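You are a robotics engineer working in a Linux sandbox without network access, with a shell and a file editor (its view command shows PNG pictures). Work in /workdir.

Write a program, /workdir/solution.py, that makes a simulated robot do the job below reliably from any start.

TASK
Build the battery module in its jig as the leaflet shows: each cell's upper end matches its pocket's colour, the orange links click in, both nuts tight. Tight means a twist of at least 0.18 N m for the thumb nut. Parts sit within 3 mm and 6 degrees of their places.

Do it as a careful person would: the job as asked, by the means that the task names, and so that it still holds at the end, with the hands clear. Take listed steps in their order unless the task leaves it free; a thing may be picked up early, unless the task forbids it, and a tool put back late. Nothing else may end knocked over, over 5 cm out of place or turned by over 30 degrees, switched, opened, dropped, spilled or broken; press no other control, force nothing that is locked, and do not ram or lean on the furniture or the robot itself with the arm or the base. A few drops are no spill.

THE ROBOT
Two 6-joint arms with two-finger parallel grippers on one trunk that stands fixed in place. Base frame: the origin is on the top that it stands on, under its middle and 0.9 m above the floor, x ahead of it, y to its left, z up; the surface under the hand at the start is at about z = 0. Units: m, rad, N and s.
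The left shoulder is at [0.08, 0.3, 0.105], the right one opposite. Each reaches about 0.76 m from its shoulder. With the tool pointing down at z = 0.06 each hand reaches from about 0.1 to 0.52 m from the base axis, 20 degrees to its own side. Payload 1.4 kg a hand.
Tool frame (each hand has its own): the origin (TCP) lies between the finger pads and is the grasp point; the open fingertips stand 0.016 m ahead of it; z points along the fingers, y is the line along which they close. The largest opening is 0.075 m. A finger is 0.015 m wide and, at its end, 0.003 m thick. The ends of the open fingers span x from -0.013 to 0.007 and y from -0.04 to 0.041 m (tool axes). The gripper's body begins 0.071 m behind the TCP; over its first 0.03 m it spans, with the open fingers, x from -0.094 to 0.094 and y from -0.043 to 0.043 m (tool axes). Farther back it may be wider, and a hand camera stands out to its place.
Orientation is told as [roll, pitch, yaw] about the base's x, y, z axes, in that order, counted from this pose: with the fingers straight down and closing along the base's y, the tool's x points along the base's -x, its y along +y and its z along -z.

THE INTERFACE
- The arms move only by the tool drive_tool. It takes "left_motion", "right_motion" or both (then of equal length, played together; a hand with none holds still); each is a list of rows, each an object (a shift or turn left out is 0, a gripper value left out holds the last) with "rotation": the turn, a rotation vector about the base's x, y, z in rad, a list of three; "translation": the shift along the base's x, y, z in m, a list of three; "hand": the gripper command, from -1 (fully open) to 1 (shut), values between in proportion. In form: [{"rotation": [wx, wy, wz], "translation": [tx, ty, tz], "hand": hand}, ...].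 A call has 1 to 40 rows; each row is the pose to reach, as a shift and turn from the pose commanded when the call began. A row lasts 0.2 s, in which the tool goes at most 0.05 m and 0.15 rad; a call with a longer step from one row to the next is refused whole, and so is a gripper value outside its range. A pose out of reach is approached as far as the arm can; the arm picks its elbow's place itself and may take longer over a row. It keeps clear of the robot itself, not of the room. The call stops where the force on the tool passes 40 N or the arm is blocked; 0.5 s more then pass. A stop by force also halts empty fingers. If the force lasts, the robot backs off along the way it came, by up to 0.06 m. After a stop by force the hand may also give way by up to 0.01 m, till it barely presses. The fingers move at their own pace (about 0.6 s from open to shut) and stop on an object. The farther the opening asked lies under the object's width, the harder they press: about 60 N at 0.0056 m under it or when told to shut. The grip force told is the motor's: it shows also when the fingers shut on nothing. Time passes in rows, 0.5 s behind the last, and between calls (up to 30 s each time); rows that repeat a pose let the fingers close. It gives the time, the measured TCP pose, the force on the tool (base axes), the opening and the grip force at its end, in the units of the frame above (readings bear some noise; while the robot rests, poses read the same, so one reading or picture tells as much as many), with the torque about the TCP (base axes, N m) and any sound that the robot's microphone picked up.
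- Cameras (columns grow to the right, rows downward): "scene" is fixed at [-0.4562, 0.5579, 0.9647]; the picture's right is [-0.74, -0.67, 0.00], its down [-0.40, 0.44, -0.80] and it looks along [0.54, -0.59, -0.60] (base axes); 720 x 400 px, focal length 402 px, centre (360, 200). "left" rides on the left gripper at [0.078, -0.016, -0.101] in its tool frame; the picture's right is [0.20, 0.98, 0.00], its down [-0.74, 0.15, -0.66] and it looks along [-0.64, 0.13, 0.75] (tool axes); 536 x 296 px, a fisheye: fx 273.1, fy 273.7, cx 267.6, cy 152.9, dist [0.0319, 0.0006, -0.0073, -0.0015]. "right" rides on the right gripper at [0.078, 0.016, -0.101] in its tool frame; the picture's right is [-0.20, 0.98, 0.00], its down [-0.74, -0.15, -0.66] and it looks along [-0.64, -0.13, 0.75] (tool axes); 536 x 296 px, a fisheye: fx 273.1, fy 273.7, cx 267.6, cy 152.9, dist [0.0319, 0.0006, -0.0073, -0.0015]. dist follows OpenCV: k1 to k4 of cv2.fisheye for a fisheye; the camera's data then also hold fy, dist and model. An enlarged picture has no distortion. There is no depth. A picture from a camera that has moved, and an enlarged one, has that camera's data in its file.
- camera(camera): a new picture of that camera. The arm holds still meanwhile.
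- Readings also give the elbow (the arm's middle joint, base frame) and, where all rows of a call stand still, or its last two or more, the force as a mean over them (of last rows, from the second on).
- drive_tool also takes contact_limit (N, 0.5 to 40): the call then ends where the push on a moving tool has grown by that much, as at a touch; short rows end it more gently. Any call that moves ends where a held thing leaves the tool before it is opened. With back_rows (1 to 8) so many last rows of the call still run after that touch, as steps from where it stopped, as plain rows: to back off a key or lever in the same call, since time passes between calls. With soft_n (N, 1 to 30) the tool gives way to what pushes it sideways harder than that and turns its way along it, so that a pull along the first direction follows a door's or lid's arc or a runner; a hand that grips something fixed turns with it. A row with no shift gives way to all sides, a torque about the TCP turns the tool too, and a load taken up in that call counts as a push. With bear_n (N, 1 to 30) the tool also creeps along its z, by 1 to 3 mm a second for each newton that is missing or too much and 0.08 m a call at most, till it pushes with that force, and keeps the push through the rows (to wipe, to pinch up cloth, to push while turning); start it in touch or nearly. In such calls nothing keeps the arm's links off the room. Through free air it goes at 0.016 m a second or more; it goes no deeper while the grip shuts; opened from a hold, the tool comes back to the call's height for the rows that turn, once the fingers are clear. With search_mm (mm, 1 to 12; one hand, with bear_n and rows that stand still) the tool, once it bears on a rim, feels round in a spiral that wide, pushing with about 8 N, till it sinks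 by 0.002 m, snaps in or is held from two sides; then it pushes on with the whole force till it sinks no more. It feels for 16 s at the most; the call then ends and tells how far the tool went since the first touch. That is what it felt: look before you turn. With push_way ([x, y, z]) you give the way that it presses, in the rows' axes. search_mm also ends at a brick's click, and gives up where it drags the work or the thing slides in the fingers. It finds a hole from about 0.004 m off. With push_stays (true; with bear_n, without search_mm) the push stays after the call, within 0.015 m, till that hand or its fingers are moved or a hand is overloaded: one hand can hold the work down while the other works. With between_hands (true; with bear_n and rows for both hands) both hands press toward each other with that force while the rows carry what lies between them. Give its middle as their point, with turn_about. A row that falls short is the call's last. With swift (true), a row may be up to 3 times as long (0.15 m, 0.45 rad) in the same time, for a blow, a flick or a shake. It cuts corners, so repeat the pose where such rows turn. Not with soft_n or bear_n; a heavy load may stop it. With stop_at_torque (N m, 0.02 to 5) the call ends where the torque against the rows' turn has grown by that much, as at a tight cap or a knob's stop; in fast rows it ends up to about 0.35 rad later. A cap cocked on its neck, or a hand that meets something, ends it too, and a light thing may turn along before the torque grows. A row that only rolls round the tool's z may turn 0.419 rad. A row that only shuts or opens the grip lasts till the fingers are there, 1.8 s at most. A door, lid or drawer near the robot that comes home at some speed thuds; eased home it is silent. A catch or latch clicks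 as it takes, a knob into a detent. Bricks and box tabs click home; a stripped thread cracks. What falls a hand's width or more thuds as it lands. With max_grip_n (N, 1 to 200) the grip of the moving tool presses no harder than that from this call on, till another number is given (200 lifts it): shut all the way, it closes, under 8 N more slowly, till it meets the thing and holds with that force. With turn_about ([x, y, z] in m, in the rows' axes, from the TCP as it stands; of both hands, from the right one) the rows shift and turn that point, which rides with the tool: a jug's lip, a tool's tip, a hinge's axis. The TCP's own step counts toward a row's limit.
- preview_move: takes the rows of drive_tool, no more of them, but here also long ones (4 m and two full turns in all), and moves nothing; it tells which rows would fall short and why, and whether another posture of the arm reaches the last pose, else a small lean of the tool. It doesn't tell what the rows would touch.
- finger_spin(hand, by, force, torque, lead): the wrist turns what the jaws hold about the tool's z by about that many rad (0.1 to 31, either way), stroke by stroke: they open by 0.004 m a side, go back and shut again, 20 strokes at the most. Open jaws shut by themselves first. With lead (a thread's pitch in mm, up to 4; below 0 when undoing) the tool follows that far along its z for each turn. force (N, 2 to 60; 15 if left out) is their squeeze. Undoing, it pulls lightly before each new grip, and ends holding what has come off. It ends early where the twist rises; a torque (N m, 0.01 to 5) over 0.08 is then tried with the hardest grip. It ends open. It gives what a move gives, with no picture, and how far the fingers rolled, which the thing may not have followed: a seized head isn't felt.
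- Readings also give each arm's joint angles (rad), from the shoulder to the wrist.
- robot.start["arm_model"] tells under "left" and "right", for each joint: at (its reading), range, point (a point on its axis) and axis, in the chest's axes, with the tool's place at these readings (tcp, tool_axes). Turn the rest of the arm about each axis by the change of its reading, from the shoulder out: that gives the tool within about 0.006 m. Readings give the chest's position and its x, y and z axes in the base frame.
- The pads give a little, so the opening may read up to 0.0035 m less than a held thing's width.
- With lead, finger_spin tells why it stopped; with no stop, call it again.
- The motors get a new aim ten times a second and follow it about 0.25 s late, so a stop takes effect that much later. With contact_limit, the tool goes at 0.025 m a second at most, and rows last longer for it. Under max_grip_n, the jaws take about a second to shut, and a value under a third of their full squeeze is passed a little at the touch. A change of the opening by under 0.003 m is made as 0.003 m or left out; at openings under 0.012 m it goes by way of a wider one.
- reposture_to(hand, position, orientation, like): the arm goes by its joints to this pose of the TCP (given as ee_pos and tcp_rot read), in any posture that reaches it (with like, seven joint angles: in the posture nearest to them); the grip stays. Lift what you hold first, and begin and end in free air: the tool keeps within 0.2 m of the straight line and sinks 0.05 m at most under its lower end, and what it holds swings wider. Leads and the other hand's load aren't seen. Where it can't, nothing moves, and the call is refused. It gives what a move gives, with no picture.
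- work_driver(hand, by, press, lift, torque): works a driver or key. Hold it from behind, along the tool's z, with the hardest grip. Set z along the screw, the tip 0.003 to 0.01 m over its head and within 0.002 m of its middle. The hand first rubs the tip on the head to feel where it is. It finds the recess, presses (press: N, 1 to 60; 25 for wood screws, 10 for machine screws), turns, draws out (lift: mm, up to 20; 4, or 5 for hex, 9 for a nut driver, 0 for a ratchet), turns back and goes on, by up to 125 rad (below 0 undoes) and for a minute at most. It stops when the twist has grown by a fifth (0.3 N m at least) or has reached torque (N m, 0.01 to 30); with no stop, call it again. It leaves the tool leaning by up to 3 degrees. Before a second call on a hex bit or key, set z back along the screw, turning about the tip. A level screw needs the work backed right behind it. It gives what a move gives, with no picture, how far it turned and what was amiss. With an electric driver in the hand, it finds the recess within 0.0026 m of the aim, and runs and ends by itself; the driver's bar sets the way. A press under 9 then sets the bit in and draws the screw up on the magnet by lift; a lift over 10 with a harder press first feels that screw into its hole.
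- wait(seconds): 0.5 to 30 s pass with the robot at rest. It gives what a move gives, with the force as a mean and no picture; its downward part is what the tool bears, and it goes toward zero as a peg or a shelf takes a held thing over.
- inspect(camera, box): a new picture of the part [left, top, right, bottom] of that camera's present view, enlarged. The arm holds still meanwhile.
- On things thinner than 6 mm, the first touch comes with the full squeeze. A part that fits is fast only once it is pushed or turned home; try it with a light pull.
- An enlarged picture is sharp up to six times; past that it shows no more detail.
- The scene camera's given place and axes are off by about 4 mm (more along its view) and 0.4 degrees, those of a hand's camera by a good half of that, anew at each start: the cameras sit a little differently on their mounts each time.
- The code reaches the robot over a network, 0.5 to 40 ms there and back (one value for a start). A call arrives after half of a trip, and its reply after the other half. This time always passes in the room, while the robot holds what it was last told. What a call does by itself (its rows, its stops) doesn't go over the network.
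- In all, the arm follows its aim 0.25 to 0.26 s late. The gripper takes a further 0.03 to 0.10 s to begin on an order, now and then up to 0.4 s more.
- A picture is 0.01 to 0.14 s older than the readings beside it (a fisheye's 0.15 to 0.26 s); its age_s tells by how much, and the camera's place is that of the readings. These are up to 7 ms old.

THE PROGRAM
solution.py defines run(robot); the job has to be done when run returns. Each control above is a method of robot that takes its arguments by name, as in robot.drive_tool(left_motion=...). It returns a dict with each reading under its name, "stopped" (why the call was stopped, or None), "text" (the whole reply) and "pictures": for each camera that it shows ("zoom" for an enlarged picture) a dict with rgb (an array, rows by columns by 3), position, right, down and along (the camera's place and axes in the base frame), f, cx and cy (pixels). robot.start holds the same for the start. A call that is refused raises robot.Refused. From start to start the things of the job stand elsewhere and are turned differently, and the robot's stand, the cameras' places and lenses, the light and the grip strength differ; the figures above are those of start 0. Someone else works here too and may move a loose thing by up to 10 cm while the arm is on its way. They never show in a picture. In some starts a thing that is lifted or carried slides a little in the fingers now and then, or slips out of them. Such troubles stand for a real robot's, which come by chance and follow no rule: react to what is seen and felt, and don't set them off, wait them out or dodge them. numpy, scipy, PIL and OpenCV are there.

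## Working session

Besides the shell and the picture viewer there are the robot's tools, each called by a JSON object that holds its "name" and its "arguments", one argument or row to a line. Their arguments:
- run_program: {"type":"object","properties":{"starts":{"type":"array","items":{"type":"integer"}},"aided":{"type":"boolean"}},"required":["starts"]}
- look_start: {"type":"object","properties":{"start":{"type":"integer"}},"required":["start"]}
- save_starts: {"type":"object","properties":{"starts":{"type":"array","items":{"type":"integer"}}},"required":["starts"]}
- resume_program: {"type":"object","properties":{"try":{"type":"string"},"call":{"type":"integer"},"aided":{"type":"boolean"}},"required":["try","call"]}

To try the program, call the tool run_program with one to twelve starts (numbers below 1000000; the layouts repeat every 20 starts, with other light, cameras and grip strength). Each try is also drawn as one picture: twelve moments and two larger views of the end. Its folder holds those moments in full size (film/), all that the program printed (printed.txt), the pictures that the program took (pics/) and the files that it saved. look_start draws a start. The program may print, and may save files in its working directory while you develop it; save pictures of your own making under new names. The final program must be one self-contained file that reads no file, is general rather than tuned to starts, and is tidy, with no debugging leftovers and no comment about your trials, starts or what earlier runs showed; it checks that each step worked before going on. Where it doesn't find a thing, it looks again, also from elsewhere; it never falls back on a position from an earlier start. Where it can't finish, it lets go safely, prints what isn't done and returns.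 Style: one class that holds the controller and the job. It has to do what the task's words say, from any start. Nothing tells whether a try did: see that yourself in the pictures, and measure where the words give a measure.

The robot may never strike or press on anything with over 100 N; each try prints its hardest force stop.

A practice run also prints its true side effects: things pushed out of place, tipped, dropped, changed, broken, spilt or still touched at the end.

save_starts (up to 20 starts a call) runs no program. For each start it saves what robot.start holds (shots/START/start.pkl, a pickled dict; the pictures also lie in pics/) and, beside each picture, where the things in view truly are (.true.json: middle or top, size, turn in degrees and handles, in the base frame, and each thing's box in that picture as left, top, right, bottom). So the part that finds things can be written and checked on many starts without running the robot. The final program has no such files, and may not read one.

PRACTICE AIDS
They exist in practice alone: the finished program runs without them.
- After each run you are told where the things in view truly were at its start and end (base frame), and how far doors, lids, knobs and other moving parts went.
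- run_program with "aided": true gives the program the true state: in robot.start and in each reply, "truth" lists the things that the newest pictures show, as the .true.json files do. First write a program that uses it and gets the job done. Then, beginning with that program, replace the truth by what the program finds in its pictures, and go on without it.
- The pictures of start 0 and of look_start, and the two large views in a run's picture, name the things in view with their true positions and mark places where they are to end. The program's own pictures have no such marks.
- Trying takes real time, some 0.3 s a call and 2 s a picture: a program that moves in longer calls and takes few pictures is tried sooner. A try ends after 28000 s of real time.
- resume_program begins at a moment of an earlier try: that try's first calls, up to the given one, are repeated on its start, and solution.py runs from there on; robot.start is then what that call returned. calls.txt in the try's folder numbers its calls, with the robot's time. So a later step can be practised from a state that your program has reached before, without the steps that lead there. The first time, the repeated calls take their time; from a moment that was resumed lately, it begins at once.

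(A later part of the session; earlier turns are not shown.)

View /tmp/m.png

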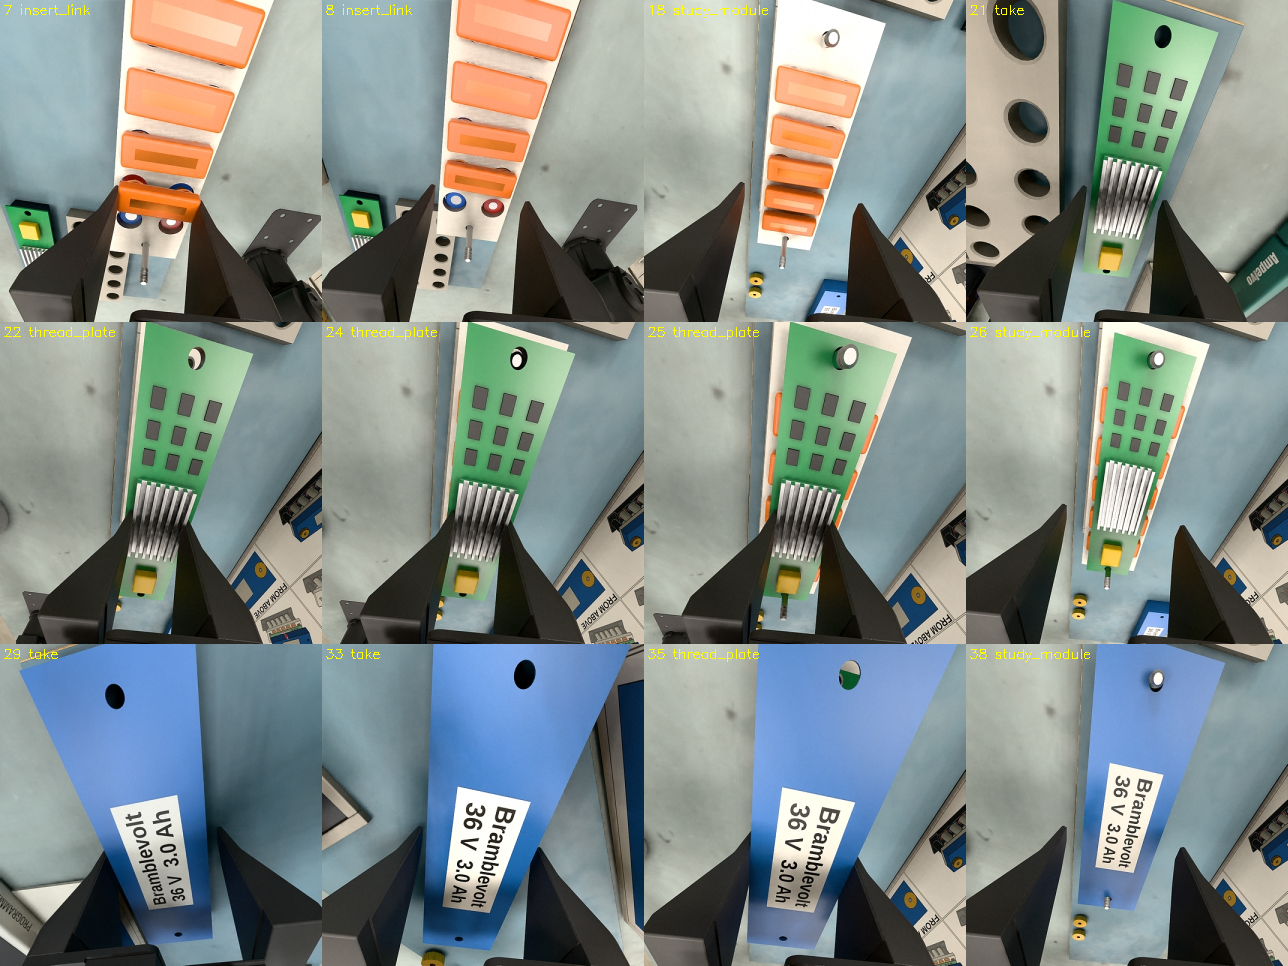

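```bash
cd /workdir/src; wc -l *; cat mk.sh; cat core.py
```

```text
  429 core.py
  226 ctl.py
   76 devtail.py
  407 job.py
    2 mk.sh
   29 x1.py
    5 x2.py
   10 x3.py
 1184 total
#!/bin/bash
cd /workdir/src; cat core.py ctl.py "$@" > ../solution.py; python3 -m py_compile ../solution.py
"""Builds the battery module: cells, upper holder, links, protection board, lid and thumb nuts.

Lengths are in mm and angles in rad. Poses are 4 x 4 matrices. A part's frame lies in the middle of
its underside. A hand's frame lies at its TCP, with z toward the wrist and x away from its camera.
"""

import itertools
from types import SimpleNamespace

import cv2
import numpy as np
from scipy.optimize import least_squares
from scipy.spatial.transform import Rotation

HANDS = ("left", "right")
JOINTS = [0, 1, 3, 4, 5, 6]
STRAIGHTEST_ELBOW = 0.85
DEG = np.pi / 180

# A finger's cross-sections: height, front edge, and the inner and outer face beyond half the opening.
FINGER = np.array([[-15.5, 4.3, 0.0, 2.65], [-8.6, 10.8, 0.0, 4.0], [-0.6, 18.0, 0.1, 5.45],
                   [9.4, 27.2, 0.7, 7.1], [19.4, 36.3, 1.35, 10.7], [34.4, 49.9, 2.3, 17.1],
                   [49.4, 63.4, 3.15, 23.4], [70.0, 82.0, 3.15, 27.0]])
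FINGER_BACK = -6.2
FINGER_TIP = 15.5
WIDEST = 75.0
GRIP_FORCE = 30

MAT = 12.0
TRAVEL = 168.0
WIDE_BOX = [100, 0, 436, 170]

# The module, in the frame of its base. Even pockets are red, odd ones blue.
POCKETS = np.array([[(i // 5 - 0.5) * 33, (i % 5 - 2) * 28] for i in range(10)])
STUDS = np.array([[0.0, -82.0], [0.0, 82.0]])
CELL = 65.0
POCKET_FLOOR, POCKET_RIM, POST_TOP, STUD_TOP = 5.0, 19.0, 62.0, 113.0
LINK_SEAT, HOLDER_TOP, LID_TOP = 72.0, 74.0, 100.5

# Offsets (x, y, yaw) that are tried in turn where a part does not go in at once.
SEARCH = [(0, 0, 0)] * 2 + [(x * reach, y * reach, yaw * reach * DEG) for reach in (1, 1.8) for x, y, yaw in (
    (0, 1, 0), (0, -1, 0), (1, 0, 0), (-1, 0, 0), (0, 0, 0.5), (0, 0, -0.5), (0.7, 0.7, 0), (-0.7, -0.7, 0),
    (0.7, -0.7, 0), (-0.7, 0.7, 0))]

# Weights of red, green and blue that make a colour stand out.
BRIGHT = np.array([1, 1, 1]) / 3
RED = np.array([1, -0.5, -0.5])
BLUE = np.array([-0.7, -0.3, 1])
GREEN = np.array([-0.5, 1, -0.5])
ORANGE = np.array([1, 0, -1.0])
YELLOW = np.array([0.5, 0.5, -1])

# How far a fit may leave its guess: along x, y, z and about them.
FREE = (20, 20, 20, 6 * DEG, 6 * DEG, 6 * DEG)
LYING = (10, 10, 1.5, 0.3 * DEG, 0.3 * DEG, 6 * DEG)


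def pose(xyz=(0, 0, 0), yaw=0.0, roll=0.0, pitch=0.0):
    result = np.eye(4)
    result[:3, :3] = Rotation.from_euler("xyz", [roll, pitch, yaw]).as_matrix()
    result[:len(xyz), 3] = xyz
    return result


def from_twist(twist):
    result = np.eye(4)
    result[:3, :3], result[:3, 3] = cv2.Rodrigues(np.array(twist[3:], float))[0], twist[:3]
    return result


def to_twist(frame):
    return np.r_[frame[:3, 3], Rotation.from_matrix(frame[:3, :3]).as_rotvec()]


def inverse(frame):
    return np.linalg.inv(frame)


def apply(frame, points):
    return np.asarray(points, float) @ frame[:3, :3].T + frame[:3, 3]


def gap(start, end):
    """Shift and turn, along the room's axes, that lead from one pose to another."""
    return np.r_[end[:3, 3] - start[:3, 3], Rotation.from_matrix(end[:3, :3] @ start[:3, :3].T).as_rotvec()]


def shifted(frame, change):
    """The pose after a shift and turn along the room's axes."""
    result = from_twist(np.r_[change, np.zeros(6 - len(change))])
    result[:3, :3] = result[:3, :3] @ frame[:3, :3]
    result[:3, 3] += frame[:3, 3]
    return result


def raised(frame, height):
    return shifted(frame, [0, 0, height])


def at_height(frame, z):
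    return raised(frame, z - frame[2, 3])


def yaw_of(frame):
    return np.arctan2(frame[1, 0], frame[0, 0])


def lean_of(frame):
    return np.arccos(np.clip(frame[2, 2], -1, 1))


def upright(frame):
    return pose(frame[:3, 3], yaw_of(frame))


def between(start, end, stride):
    """Poses along the straight way from start to end, both included."""
    a, b = (np.r_[frame[:3, 3], Rotation.from_matrix(frame[:3, :3]).as_euler("xyz")] for frame in (start, end))
    count = int(max(np.linalg.norm(b[:3] - a[:3]) / stride, np.linalg.norm(b[3:] - a[3:]) / 0.12)) + 2
    return [pose([x, y, z], yaw, roll, pitch) for x, y, z, roll, pitch, yaw in np.linspace(a, b, count)]


def distance(a, b):
    """Distance between two poses as seen from above."""
    return np.linalg.norm(a[:2, 3] - b[:2, 3])


# A part's look is a table of points on its edges. Each row holds the point, the edge's direction,
# the direction across it, and the colour weights under which the picture gets darker that way.

def line_edge(start, end, across, colour, count=8):
    start, end = np.array(start, float), np.array(end, float)
    along = (end - start) / np.linalg.norm(end - start)
    points = start + (np.arange(count)[:, None] + 0.5) / count * (end - start)
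    return np.c_[points, np.tile(np.r_[along, across, colour], (count, 1))]


def round_edge(xy, z, radius, colour, count=16):
    angles = np.arange(count) * 2 * np.pi / count
    out = np.c_[np.cos(angles), np.sin(angles), np.zeros(count)]
    return np.c_[np.r_[xy, z] + radius * out, np.cross([0, 0, 1], out), out, np.tile(colour, (count, 1))]


def oblong_edge(half_x, half_y, z, colour, counts=(16, 30)):
    return np.vstack([line_edge([-half_x, s * half_y, z], [half_x, s * half_y, z], [0, s, 0], colour, counts[0])
                      for s in (-1, 1)]
                     + [line_edge([s * half_x, -half_y, z], [s * half_x, half_y, z], [s, 0, 0], colour, counts[1])
                        for s in (-1, 1)])


def facing(edges, eye):
    """Which of these edge points have their outer side toward the eye."""
    return ((eye - edges[:, :3]) * edges[:, 6:9]).sum(1) > 0


def outline(top, bottom, eye):
    """An upright body's outline: its top edge on the far side and its bottom edge on the near side."""
    return np.where(facing(top, eye)[:, None], bottom, top)


def rod_edge(xy, low, high, radius, eye, colour, count=8):
    """The two sides of an upright cylinder as seen from the eye."""
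    sight = eye[:2] - xy
    turn = np.arccos(min(1, radius / np.linalg.norm(sight)))
    sides = []
    for angle in np.arctan2(sight[1], sight[0]) + np.array([-turn, turn]):
        out = np.array([np.cos(angle), np.sin(angle), 0])
        sides.append(line_edge(np.r_[xy, low] + radius * out, np.r_[xy, high] + radius * out, out, colour, count))
    return np.vstack(sides)


def rod_points(xy, low, high, radius):
    return np.vstack([round_edge(xy, z, radius, BRIGHT, 12)[:, :3] for z in (low, high)])


def finger_look(eye):
    edges = []
    for side in (-1, 1):
        front = np.c_[FINGER[:, 1], side * (WIDEST / 2 + FINGER[:, 2]), FINGER[:, 0]]
        back = np.c_[np.full(len(FINGER), FINGER_BACK), side * (WIDEST / 2 + FINGER[:, 3]), FINGER[:, 0]]
        for i in range(6):
            edges += [line_edge(front[i], front[i + 1], [0, -side, 0], -BRIGHT, 5),
                      line_edge(back[i], back[i + 1], [0, side, 0], -BRIGHT, 5)]
        edges.append(line_edge(back[0] - [0, side * 1.4, 0], back[0] - [0, side * 0.5, 0], [0, 0, -1], -BRIGHT, 4))
    return np.vstack(edges)


def base_look(eye):
    edges = []
    for i, pocket in enumerate(POCKETS):
        colour = (RED, BLUE)[i % 2]
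        edges += [round_edge(pocket, POCKET_RIM, 13.2, colour), round_edge(pocket, POCKET_RIM, 11.1, -colour)]
    edges += [rod_edge(stud, 28, 58, 9, eye, -BRIGHT) for stud in STUDS]
    return np.vstack(edges)


def cell_look(upper, lower=None):
    """A cell's upper cap and, if that colour is given, its lower cap as well."""
    def look(eye):
        edges = [round_edge([0, 0], CELL, 3.8 if upper is RED else 4.5, -upper),
                 outline(round_edge([0, 0], CELL - 0.3, 9, upper, 32), round_edge([0, 0], CELL - 8.8, 9, upper, 32), eye)]
        if lower is not None:
            foot, collar = round_edge([0, 0], 0.3, 9, lower, 32), round_edge([0, 0], 8.8, 9, lower, 32)
            near = facing(foot, eye)
            collar[:, 6:9] = [0, 0, 1]
            edges += [foot[near], collar[near], rod_edge(np.zeros(2), 1, 8, 9, eye, lower, 4)]
        return np.vstack(edges)
    return look


def holder_look(eye):
    return np.vstack([oblong_edge(30, 95, 12, BRIGHT)] + [round_edge(xy, 12, 9.8, -BRIGHT) for xy in POCKETS]
                     + [round_edge(xy, 12, 3.4, -BRIGHT, 12) for xy in STUDS])


def link_look(eye):
    return np.vstack([oblong_edge(18, 3, 13, -RED, (8, 2)),
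                      outline(*(oblong_edge(25.9, 9.3, z, ORANGE, (20, 10)) for z in (11.8, 3.9)), eye)])


def board_look(eye):
    return np.vstack([oblong_edge(22, 88, 13, GREEN)] + [round_edge(xy, 13, 3.4, -GREEN) for xy in STUDS])


def lid_look(eye):
    return np.vstack([outline(oblong_edge(30, 95, 26.5, BLUE), oblong_edge(30, 95, 0, BLUE), eye),
                      oblong_edge(17.2, 42, 26.5, BRIGHT, (8, 14))] + [round_edge(xy, 26.5, 3.4, -BRIGHT) for xy in STUDS])


def nut_look(eye):
    return np.vstack([round_edge([0, 0], 13, 3.25, -YELLOW, 32),
                      outline(round_edge([0, 0], 13, 12.7, YELLOW, 36), round_edge([0, 0], 4.2, 12.7, YELLOW, 36), eye)])


def kind(name, look, colour, size, face, span, grip, held_look=None):
    """A kind of part. Its coloured face lies at height face; it is span wide where the TCP takes it, at height grip."""
    return SimpleNamespace(name=name, look=look, held_look=held_look or look, colour=colour, size=np.array(size),
                           round=size[0] == size[1], face=face, span=span, grip=grip)


RED_CELL = kind("red cell", cell_look(RED), RED, (18, 18, CELL), CELL - 2, 18, CELL - 4, cell_look(RED, BLUE))
BLUE_CELL = kind("blue cell", cell_look(BLUE), BLUE, (18, 18, CELL), CELL - 2, 18, CELL - 4, cell_look(BLUE, RED))
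HOLDER = kind("upper holder", holder_look, BRIGHT, (60, 190, 12), 12, 60, 18)
LINK = kind("link", link_look, ORANGE, (52, 19, 13), 9, 52, 21.5)
BOARD = kind("protection board", board_look, GREEN, (44, 176, 22), 13, 36, 30.5)
LID = kind("lid", lid_look, BLUE, (60, 190, 26.5), 20, 60, 20)
NUT = kind("thumb nut", nut_look, YELLOW, (26, 26, 13), 10, 25, 19)
KIT = [(RED_CELL, 5), (BLUE_CELL, 5), (HOLDER, 1), (LINK, 5), (BOARD, 1), (LID, 1), (NUT, 2)]
KINDS = [kind for kind, _ in KIT]
PLATES = [HOLDER, BOARD, LID]


def rim_of(kind, placed):
    """Points round a part's top and bottom."""
    half_x, half_y, height = kind.size * [0.5, 0.5, 1]
    return apply(placed, np.vstack([(round_edge([0, 0], z, half_x, BRIGHT) if kind.round else
                                     oblong_edge(half_x, half_y, z, BRIGHT))[:, :3] for z in (height, 0)]))


def project(view, points):
    seen = apply(view.inward, points)
    return seen[..., :2] / np.maximum(seen[..., 2:], 1) * view.focal + view.centre


def on_level(view, pixels, z):
    """Where the rays through these pixels meet the level plane at height z."""
    pixels = np.asarray(pixels, float)
    rays = np.c_[(pixels - view.centre) / view.focal, np.ones(len(pixels))] @ view.camera[:3, :3].T
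    eye = view.camera[:3, 3]
    return (eye + rays * ((z - eye[2]) / np.minimum(rays[:, 2:], -1e-3)))[:, :2]


def without(view, *bodies):
    """The view with the outline of each body (a cloud of points) counted as hidden."""
    hidden = view.hidden.copy()
    for points in bodies:
        hull = cv2.convexHull(np.clip(project(view, points), -9000, 9000).astype(np.int32))
        cv2.fillConvexPoly(hidden, hull, 1)
        cv2.polylines(hidden, [hull], True, 1, 5)
    return SimpleNamespace(**{**vars(view), "hidden": hidden})


def in_sight(view, pixels):
    size = np.array(view.hidden.shape[::-1])
    column, row = np.clip(np.round(pixels), 0, size - 1).astype(int).T
    return (pixels > 2).all(1) & (pixels < size - 3).all(1) & (view.hidden[row, column] == 0)


def match_edges(view, edges, placed, window):
    """For each edge point in sight: the point, the picture's edge nearby, its normal, and if there is one."""
    edges = edges[in_sight(view, project(view, apply(placed, edges[:, :3])))]
    if len(edges) == 0:
        return edges[:, :3], np.zeros((0, 2)), np.zeros((0, 2)), np.zeros(0, bool)
    at, along, across = (project(view, apply(placed, edges[:, :3] + 0.1 * step))
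                         for step in (0, edges[:, 3:6], edges[:, 6:9]))
    normal = (along - at)[:, ::-1] * [1, -1]
    normal *= (np.sign((normal * (across - at)).sum(1)) / (np.linalg.norm(normal, axis=1) + 1e-9))[:, None]
    steps = np.arange(-window - 1, window + 1.01, 0.5)
    grid = (at[:, None] + steps[:, None] * normal[:, None]).astype(np.float32)
    colours = cv2.remap(view.rgb, grid[..., 0], grid[..., 1], cv2.INTER_LINEAR, borderMode=cv2.BORDER_REPLICATE)
    level = (colours * edges[:, None, 9:]).sum(2)
    drop = level[:, :-2] - level[:, 2:]
    best = np.argmax(drop[:, 1:-1] * (1 - 0.3 * (steps[2:-2] / window) ** 2), axis=1) + 1
    before, peak, after = (drop[np.arange(len(best)), best + i] for i in (-1, 0, 1))
    offset = steps[best + 1] + np.clip((before - after) / np.minimum(before - 2 * peak + after, -1e-6) / 4, -0.5, 0.5)
    return edges[:, :3], at + offset[:, None] * normal, normal, (peak > 4) & (peak >= before) & (peak >= after)


def fit(view, look, guess, freedom, windows=(10, 6, 3, 2)):
    """Lays a look on the picture. Gives its pose, how many edge points agree, and their share."""
    placed, prior = guess, np.diag(1 / np.square(freedom))
    for window in windows:
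        edges = look(apply(inverse(placed), view.camera[:3, 3]))
        points, found, normal, good = match_edges(view, edges, placed, window)
        if good.sum() < 6:
            return SimpleNamespace(pose=guess, count=0, share=0.0)
        points, found, normal = points[good], found[good], normal[good]
        for _ in range(4):
            relative = view.inward @ placed
            seen = apply(relative, points)
            miss = ((project(view, apply(placed, points)) - found) * normal).sum(1)
            slope = np.c_[normal, -(normal * seen[:, :2]).sum(1) / seen[:, 2]] * view.focal / seen[:, 2:]
            slope = slope @ relative[:3, :3]
            jacobian = np.c_[slope, np.cross(points, slope)]
            weighted = jacobian.T / (1 + (6 * miss / window) ** 2)
            pull = weighted @ miss + prior @ to_twist(inverse(guess) @ placed)
            placed = placed @ from_twist(-np.linalg.solve(weighted @ jacobian + prior, pull))
    count = int((np.abs(miss) < 1.2).sum())
    return SimpleNamespace(pose=placed, count=count, share=count / len(good))


def patches(view, colour, z):
    """Outlines of the patches of a colour, at several thresholds, laid on the level plane at height z."""
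    total = view.rgb.sum(2)
    if colour is BRIGHT:
        strength, thresholds = total / np.median(total[view.hidden == 0]), (1.9, 1.65, 1.45, 1.3, 1.15)
    else:
        strength, thresholds = view.rgb @ colour.astype(np.float32) / (total + 30), (0.26, 0.19, 0.14, 0.1, 0.065, 0.04)
    for threshold in thresholds:
        mask = ((strength > threshold) & (view.hidden == 0)).astype(np.uint8)
        for contour in cv2.findContours(mask, cv2.RETR_LIST, cv2.CHAIN_APPROX_NONE)[0]:
            if cv2.contourArea(contour, oriented=True) < -40:
                yield on_level(view, contour[:, 0], z).astype(np.float32)


def round_patches(view, colour, z, smallest, largest):
    """The middles of the round patches of a colour whose radius lies in this range."""
    middles = []
    for patch in patches(view, colour, z):
        middle, radius = cv2.minEnclosingCircle(patch)
        if (smallest < radius < largest and cv2.contourArea(cv2.convexHull(patch)) > 0.65 * np.pi * radius ** 2
                and all(np.hypot(*np.subtract(middle, other)) > radius for other in middles)):
            middles.append(middle)
    return middles


def find_base(view, near=None):
    """The module base, told by the chequer of its pocket rims, or None. Near a known pose seven rims will do."""
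    red, blue = (round_patches(view, colour, MAT + POCKET_RIM, 10.5, 17) for colour in (RED, BLUE))
    rims, pattern = np.array([complex(*middle) for middle in red + blue]), POCKETS @ [1, 1j]
    wrong_colour = 99 * (np.arange(10)[:, None] % 2 != (np.arange(len(rims)) >= len(red)))
    best = []
    for a, b in np.argwhere(np.abs(np.abs(rims[:, None] - rims) - 28) < 4.5):
        for pocket in (0, 1, 2, 3, 5, 6, 7, 8):
            turn = (rims[b] - rims[a]) / 28j
            middle = rims[a] - pattern[pocket] * turn
            placed = pose([middle.real, middle.imag, MAT], np.angle(turn))
            miss = np.abs((middle + pattern * turn)[:, None] - rims) + wrong_colour
            pairs = [(i, j) for i, j in enumerate(miss.argmin(1)) if miss[i, j] < 7]
            if len(pairs) > len(best) and (near is None or distance(near, placed) < 40 and abs(gap(near, placed)[5]) < 0.5):
                best, guess = pairs, placed
    if len(best) < (9 if near is None else 7):
        return None
    pockets, seen = np.array(best).T
    points = np.c_[POCKETS[pockets], np.full(len(best), POCKET_RIM)]
    pixels = project(view, np.c_[rims[seen].real, rims[seen].imag, np.full(len(best), MAT + POCKET_RIM)])
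    twist = least_squares(lambda x: np.r_[(project(view, apply(guess @ from_twist(x), points)) - pixels).ravel(),
                                          x / FREE], np.zeros(6), x_scale=FREE).x
    found = fit(view, base_look, guess @ from_twist(twist), FREE, (8, 5, 3, 2))
    return found.pose if found.share > 0.55 else None


def find_parts(view, kind):
    """The poses of the parts of a kind that lie or stand on the mat."""
    guesses, level = [], MAT + kind.face
    if kind.round:
        radius = kind.size[0] / 2
        guesses = [pose([*xy, MAT]) for xy in round_patches(view, kind.colour, level, 0.85 * radius, 1.2 * radius + 3)]
    else:
        wanted = np.sort(kind.size[:2])
        for patch in patches(view, kind.colour, level):
            middle, sides, angle = cv2.minAreaRect(patch)
            guess = pose([*middle, MAT], (angle + 90 * ((sides[0] > sides[1]) != (kind.size[0] > kind.size[1]))) * DEG)
            if ((np.sort(sides) > 0.9 * wanted - 2).all() and (np.sort(sides) < 1.08 * wanted + 1.2 * kind.size[2]).all()
                    and all(distance(guess, other) > 4 for other in guesses)):
                guesses.append(guess)
    found = []
    for result in sorted((fit(view, kind.look, guess, LYING, (14, 9, 5, 3, 2)) for guess in guesses),
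                         key=lambda result: -result.share):
        if (result.share > 0.55 and result.count > 24 and abs(result.pose[2, 3] - MAT) < 7
                and all(distance(result.pose, other) > 12 for other in found) and coloured(view, kind, result.pose)):
            found.append(result.pose)
    return [oriented(view, kind, placed) for placed in found]


def colour_at(view, points, colour):
    """How strongly a colour shows at those of these points that are in sight."""
    pixels = project(view, points)
    column, row = np.round(pixels[in_sight(view, pixels)]).astype(int).T
    rgb = view.rgb[row, column]
    return rgb @ colour / (rgb.sum(1) + 30)


def coloured(view, kind, placed):
    """Whether a part at this pose shows its colour, near the edge of its face."""
    half_x, half_y = kind.size[:2] / 2 - 2.2
    top = max(kind.face, kind.size[2] * (kind is not BOARD))
    points = round_edge([0, 0], top, half_x, RED) if kind.round else oblong_edge(half_x, half_y, top, RED)
    strength = colour_at(view, apply(placed, points[:, :3]), kind.colour)
    return len(strength) > 5 and np.median(strength) > 0.075


def oriented(view, kind, placed):
    """Of a part's two like poses the one with its x ahead; for the board, with its connector toward its -y."""
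    flip = np.cos(yaw_of(placed)) < 0
    if kind is BOARD:
        ends = [colour_at(view, apply(placed, round_edge([0, y], 19, 4, RED)[:, :3]), ORANGE).sum() for y in (-62, 62)]
        flip = ends[1] > ends[0]
    return placed @ pose(yaw=np.pi * flip)
```

```bash
cd /workdir/src; cat ctl.py
```

```text
class ModuleBuilder:
    """Drives the two arms and does the job."""

    def __init__(self, robot):
        self.robot = robot
        self.readings = robot.start
        self.arms = {hand: self.new_arm(hand) for hand in HANDS}
        self.base = None
        self.main, self.helper = HANDS
        self.loose, self.fitted = [], []
        self.snaps = 0

    # ---- Kinematics ----

    def new_arm(self, hand):
        start = self.robot.start
        model, picture = start["arm_model"][hand], start["pictures"][hand]
        chest = np.array(start["chest position"])
        axes = np.array(model["axis"])[JOINTS]
        tool, camera = pose(1000 * (chest + model["tcp"])), pose(1000 * np.array(picture["position"]))
        tool[:3, :3] = Rotation.from_matrix(np.array(model["tool_axes"]).T * [-1, 1, -1]).as_matrix()
        camera[:3, :3] = Rotation.from_matrix(np.c_[picture["right"], picture["down"], picture["along"]]).as_matrix()
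        limits = np.array(model["range"])[JOINTS] + [0.03, -0.03]
        limits[2, 0] = STRAIGHTEST_ELBOW
        return SimpleNamespace(
            axes=axes / np.linalg.norm(axes, axis=1)[:, None], pivots=1000 * (chest + np.array(model["point"])[JOINTS]),
            home=np.array(model["at"])[JOINTS], limits=limits, tool=tool,
            mount=inverse(self.read_pose(hand)) @ camera, offsets=np.zeros(6), shift=np.zeros(3),
            aim=self.read_pose(hand), sightings=[], held=None, side=1 if hand == "left" else -1,
            lens=(picture["f"], [picture["cx"], picture["cy"]], picture["rgb"].shape[1::-1]))

    def read_pose(self, hand):
        roll, pitch, yaw = self.readings[hand + "_tcp_rot"]
        return pose(1000 * np.array(self.readings[hand + "_ee_pos"]), yaw, roll, pitch)

    def read_joints(self, hand):
        return np.array(self.readings[hand + "_joint angles"])[JOINTS]

    def width(self, hand):
        return 1000 * self.readings[hand + "_width"]

    def chain(self, hand, joints):
        """The hand's pose at these joint angles, and its Jacobian."""
        arm, frame, axes, pivots = self.arms[hand], np.eye(4), [], []
        for axis, pivot, angle in zip(arm.axes, arm.pivots, joints - arm.home):
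            axes.append(frame[:3, :3] @ axis)
            pivots.append(apply(frame, pivot))
            link = from_twist(np.r_[pivot, angle * axis])
            link[:3, 3] -= link[:3, :3] @ pivot
            frame = frame @ link
        frame = frame @ arm.tool
        return frame, np.c_[np.cross(axes, frame[:3, 3] - np.array(pivots)), axes].T

    def correction(self, hand, joints):
        """What turns a pose as read into the true one, in this posture."""
        arm = self.arms[hand]
        return pose(arm.shift) @ self.chain(hand, joints + arm.offsets)[0] @ inverse(self.chain(hand, joints)[0])

    def hand_pose(self, hand):
        return self.correction(hand, self.read_joints(hand)) @ self.read_pose(hand)

    def solve(self, hand, goal, joints=None):
        """Joint readings that bring the hand to the goal, and the pose reached: at a limit it leans."""
        arm = self.arms[hand]
        joints = self.read_joints(hand) if joints is None else joints
        weights = np.array([1, 1, 1, 30, 30, 100])
        for _ in range(25):
            frame, jacobian = self.chain(hand, joints + arm.offsets)
            frame = shifted(frame, arm.shift)
            miss, jacobian = weights * gap(frame, goal), weights[:, None] * jacobian
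            step = np.linalg.lstsq(jacobian, miss, rcond=None)[0]
            allowed = np.clip(joints + step, *arm.limits.T) - joints
            free = np.abs(allowed - step) < 1e-9
            allowed[free] = np.linalg.lstsq(jacobian[:, free], miss - jacobian[:, ~free] @ allowed[~free], rcond=None)[0]
            moved = np.clip(joints + allowed / max(1, np.abs(allowed).max() / 0.4), *arm.limits.T)
            if np.abs(moved - joints).max() < 2e-5:
                break
            joints = moved
        return joints, frame

    def reaches(self, hand, goal, lean=0.5 * DEG):
        miss = gap(self.solve(hand, goal)[1], goal)
        return np.linalg.norm(miss[:3]) < 1 and np.linalg.norm(miss[3:5]) < lean and abs(miss[5]) < 0.5 * DEG + lean / 4

    # ---- Motion ----

    def drive(self, hand, changes, opening=None, **options):
        """Plays rows, each a shift and turn from the commanded pose, and keeps track of that pose."""
        arm = self.arms[hand]
        rows = [{"translation": [float(v) / 1000 for v in change[:3]], "rotation": [float(v) for v in change[3:]]}
                for change in changes]
        if opening is not None:
            rows[0]["hand"] = float(np.clip(1 - 2 * opening / WIDEST, -1, 1))
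        self.readings = self.robot.drive_tool(**{hand + "_motion": rows}, **options)
        whole = not self.readings["stopped"] and "out of reach" not in self.readings["text"]
        arm.aim = shifted(arm.aim, changes[-1]) if whole else self.read_pose(hand)
        self.snaps += "snap" in self.readings["text"]
        return whole

    def bear(self, hand, force, rows, **options):
        """Pushes along the fingers with this force."""
        arm = self.arms[hand]
        self.drive(hand, [np.zeros(6)] * rows, bear_n=force, **options)
        arm.aim = at_height(arm.aim, self.read_pose(hand)[2, 3])

    def follow(self, hand, frames, opening=None):
        """Leads the hand through these poses and comes to rest. False if it was stopped."""
        arm, joints = self.arms[hand], self.read_joints(hand)
        slack, aims = gap(self.read_pose(hand), arm.aim), [arm.aim]
        for i, frame in enumerate(frames, 1):
            joints, reached = self.solve(hand, frame, joints)
            aim = shifted(inverse(self.correction(hand, joints)) @ reached, (1 - i / len(frames)) * slack)
            step, last = gap(aims[-1], aim), aims[-1]
            count = int(max(np.linalg.norm(step[:3]) / 45, np.linalg.norm(step[3:]) / 0.14)) + 1
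            aims += [shifted(last, step * (k + 1) / count) for k in range(count)]
        aims = aims[1:] + aims[-1:] * 2
        return all(self.drive(hand, [gap(arm.aim, aim) for aim in aims[first:first + 40]], opening)
                   for first in range(0, len(aims), 40))

    def move(self, hand, goal, opening=None, stride=30):
        return self.follow(hand, between(self.hand_pose(hand), goal, stride)[1:], opening)

    def route(self, hand, goal):
        """Poses that lead over all that stands on the way, to the goal or above it."""
        held, points = self.arms[hand].held, self.obstacles()
        hang, radius = FINGER_TIP, 55
        if held:
            corners = rim_of(held.kind, held.relative)
            hang, radius = max(hang, -corners[:, 2].min()), max(radius, np.linalg.norm(corners[:, :2], axis=1).max() + 15)
        frames, heights = between(self.hand_pose(hand), goal, 25), []
        for frame in frames:
            away = np.linalg.norm(points[:, :2] - frame[:2, 3], axis=1)
            tops = (points[:, 2] - np.clip(away - radius, 0, 60))[away < radius + 90]
            heights.append(max(frame[2, 3], tops.max(initial=MAT + 20) + hang + 15))
        heights = np.minimum(np.maximum.accumulate(heights), np.maximum.accumulate(heights[::-1])[::-1])
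        heights[:-1] = np.maximum(heights[:-1], heights[1:])
        return [at_height(frame, z) for frame, z in zip(frames, heights)]

    def travel(self, hand, goal, opening=None):
        """Rises, crosses over, and stops at or above the goal."""
        arm = self.arms[hand]
        for _ in range(5):
            frames = self.route(hand, goal)
            if frames[0][2, 3] > self.hand_pose(hand)[2, 3] + 4 and not self.move(hand, frames[0]):
                continue
            self.follow(hand, frames[1:], opening)
            # Pushes shift the commanded pose unseen; in free air the hand shows where it is.
            slack = gap(arm.aim, self.read_pose(hand))
            arm.aim = shifted(arm.aim, slack * (0.4 if np.linalg.norm(slack[:3]) < 8 else 1))
            if np.linalg.norm(gap(self.hand_pose(hand), frames[-1])[:3]) < 10:
                return
        raise RuntimeError(f"the {hand} hand does not get where it is sent")

    def grip(self, hand, opening, **options):
        self.drive(hand, [np.zeros(6)] * 2, opening, **options)

    def settle(self, hand, goal, tolerance=0.6, tries=5):
        """Works off what friction leaves between the hand and the goal. False if something is in the way."""
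        goal = self.solve(hand, goal)[1]
        for attempt in range(tries + 1):
            miss = gap(self.hand_pose(hand), goal)
            size = max(np.linalg.norm(miss[:3] * [1, 1, 0.6]), 80 * np.linalg.norm(miss[3:]))
            if size < tolerance or size > 10 or attempt == tries:
                return size < 3.5
            self.drive(hand, [miss] * 2)

    # ---- Vision ----

    def look(self, hand, points=None):
        """A picture from the hand's camera, enlarged round these points if there are any."""
        box = WIDE_BOX
        if points is not None:
            focal, centre, size = self.arms[hand].lens
            seen = apply(inverse(self.hand_pose(hand) @ self.arms[hand].mount), points)
            radius = np.linalg.norm(seen[:, :2], axis=1, keepdims=True)
            pixels = seen[:, :2] / radius * np.arctan2(radius, seen[:, 2:]) * 1.01 * focal + centre
            low, high = pixels.min(0) - 8, pixels.max(0) + 8
            if (low > 0).all() and (high < size).all():
                box = [int(value) for value in (*low, *high)]
        return self.new_view(hand, self.robot.inspect(camera=hand, box=box)["pictures"]["zoom"])

    def new_view(self, hand, picture):
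        frame = self.hand_pose(hand)
        camera = frame @ self.arms[hand].mount
        view = SimpleNamespace(rgb=cv2.GaussianBlur(picture["rgb"].astype(np.float32), (0, 0), 0.7),
                               focal=picture["f"], centre=np.array([picture["cx"], picture["cy"]]) - 0.5,
                               camera=camera, inward=inverse(camera), hand=frame,
                               hidden=np.zeros(picture["rgb"].shape[:2], np.uint8))
        bodies = [[(x, y, z) for x in (-8, 94) for y in (-43, 43) for z in (66, 90)]]
        for side in (-1, 1):
            for part in (FINGER[:4], FINGER[3:]):
                bodies.append([(x, side * (self.width(hand) / 2 + y), z) for z, front, inner, outer in part
                               for x, y in ((front, inner), (FINGER_BACK, inner), (FINGER_BACK, outer))])
        return without(view, *(apply(frame, body) for body in bodies))

    def calibrate_mount(self, hand, view):
        """Finds the camera's true place on the hand from the outline of the open fingers."""
        view.hidden[:] = 0
        freedom = (4, 4, 4, 0.3 * DEG, 0.3 * DEG, 0.3 * DEG)
        best = max((fit(view, finger_look, view.hand @ pose([0, y, z]), freedom, (14, 8, 4, 2))
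                    for y in (-4, 0, 4) for z in (-6, 0, 6)), key=lambda found: found.count)
        if best.share > 0.7:
            self.arms[hand].mount = inverse(best.pose) @ view.camera
        return best.share > 0.7

    def calibrate_arm(self, hand, view, base):
        """Adds a sighting of the module base and fits the joints' offsets to all of this arm's sightings."""
        arm = self.arms[hand]
        arm.sightings.append((self.read_joints(hand), self.read_pose(hand), inverse(view.hand) @ base))
        anchored = any(other.sightings for other in self.arms.values() if other is not arm)
        anchor = self.base if anchored else base
        offsets = np.array([1.0 if anchored else 0.01, 0.7, 0.7, 2.5, 2.5, 2.5]) * DEG
        spread = np.r_[offsets, [15, 15, 8] if anchored else [0.1, 0.1, 8], [0.01, 0.01, 1e-4] if anchored else [50, 50, 1]]
        noise = np.array([1, 1, 0.7, 0.25 * DEG, 0.25 * DEG, 0.6 * DEG])

        def misses(values):
            arm.offsets, arm.shift = values[:6], values[6:9]
            placed = pose(np.r_[anchor[:2, 3] + values[9:11], MAT], yaw_of(anchor) + values[11])
            return np.concatenate([gap(self.correction(hand, joints) @ read @ seen, placed) / noise
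                                   for joints, read, seen in arm.sightings] + [values / spread])

        values = least_squares(misses, np.zeros(12), x_scale=spread).x
        self.last_misses = misses(values)
        self.base = pose(np.r_[anchor[:2, 3] + values[9:11], MAT], yaw_of(anchor) + values[11])
```

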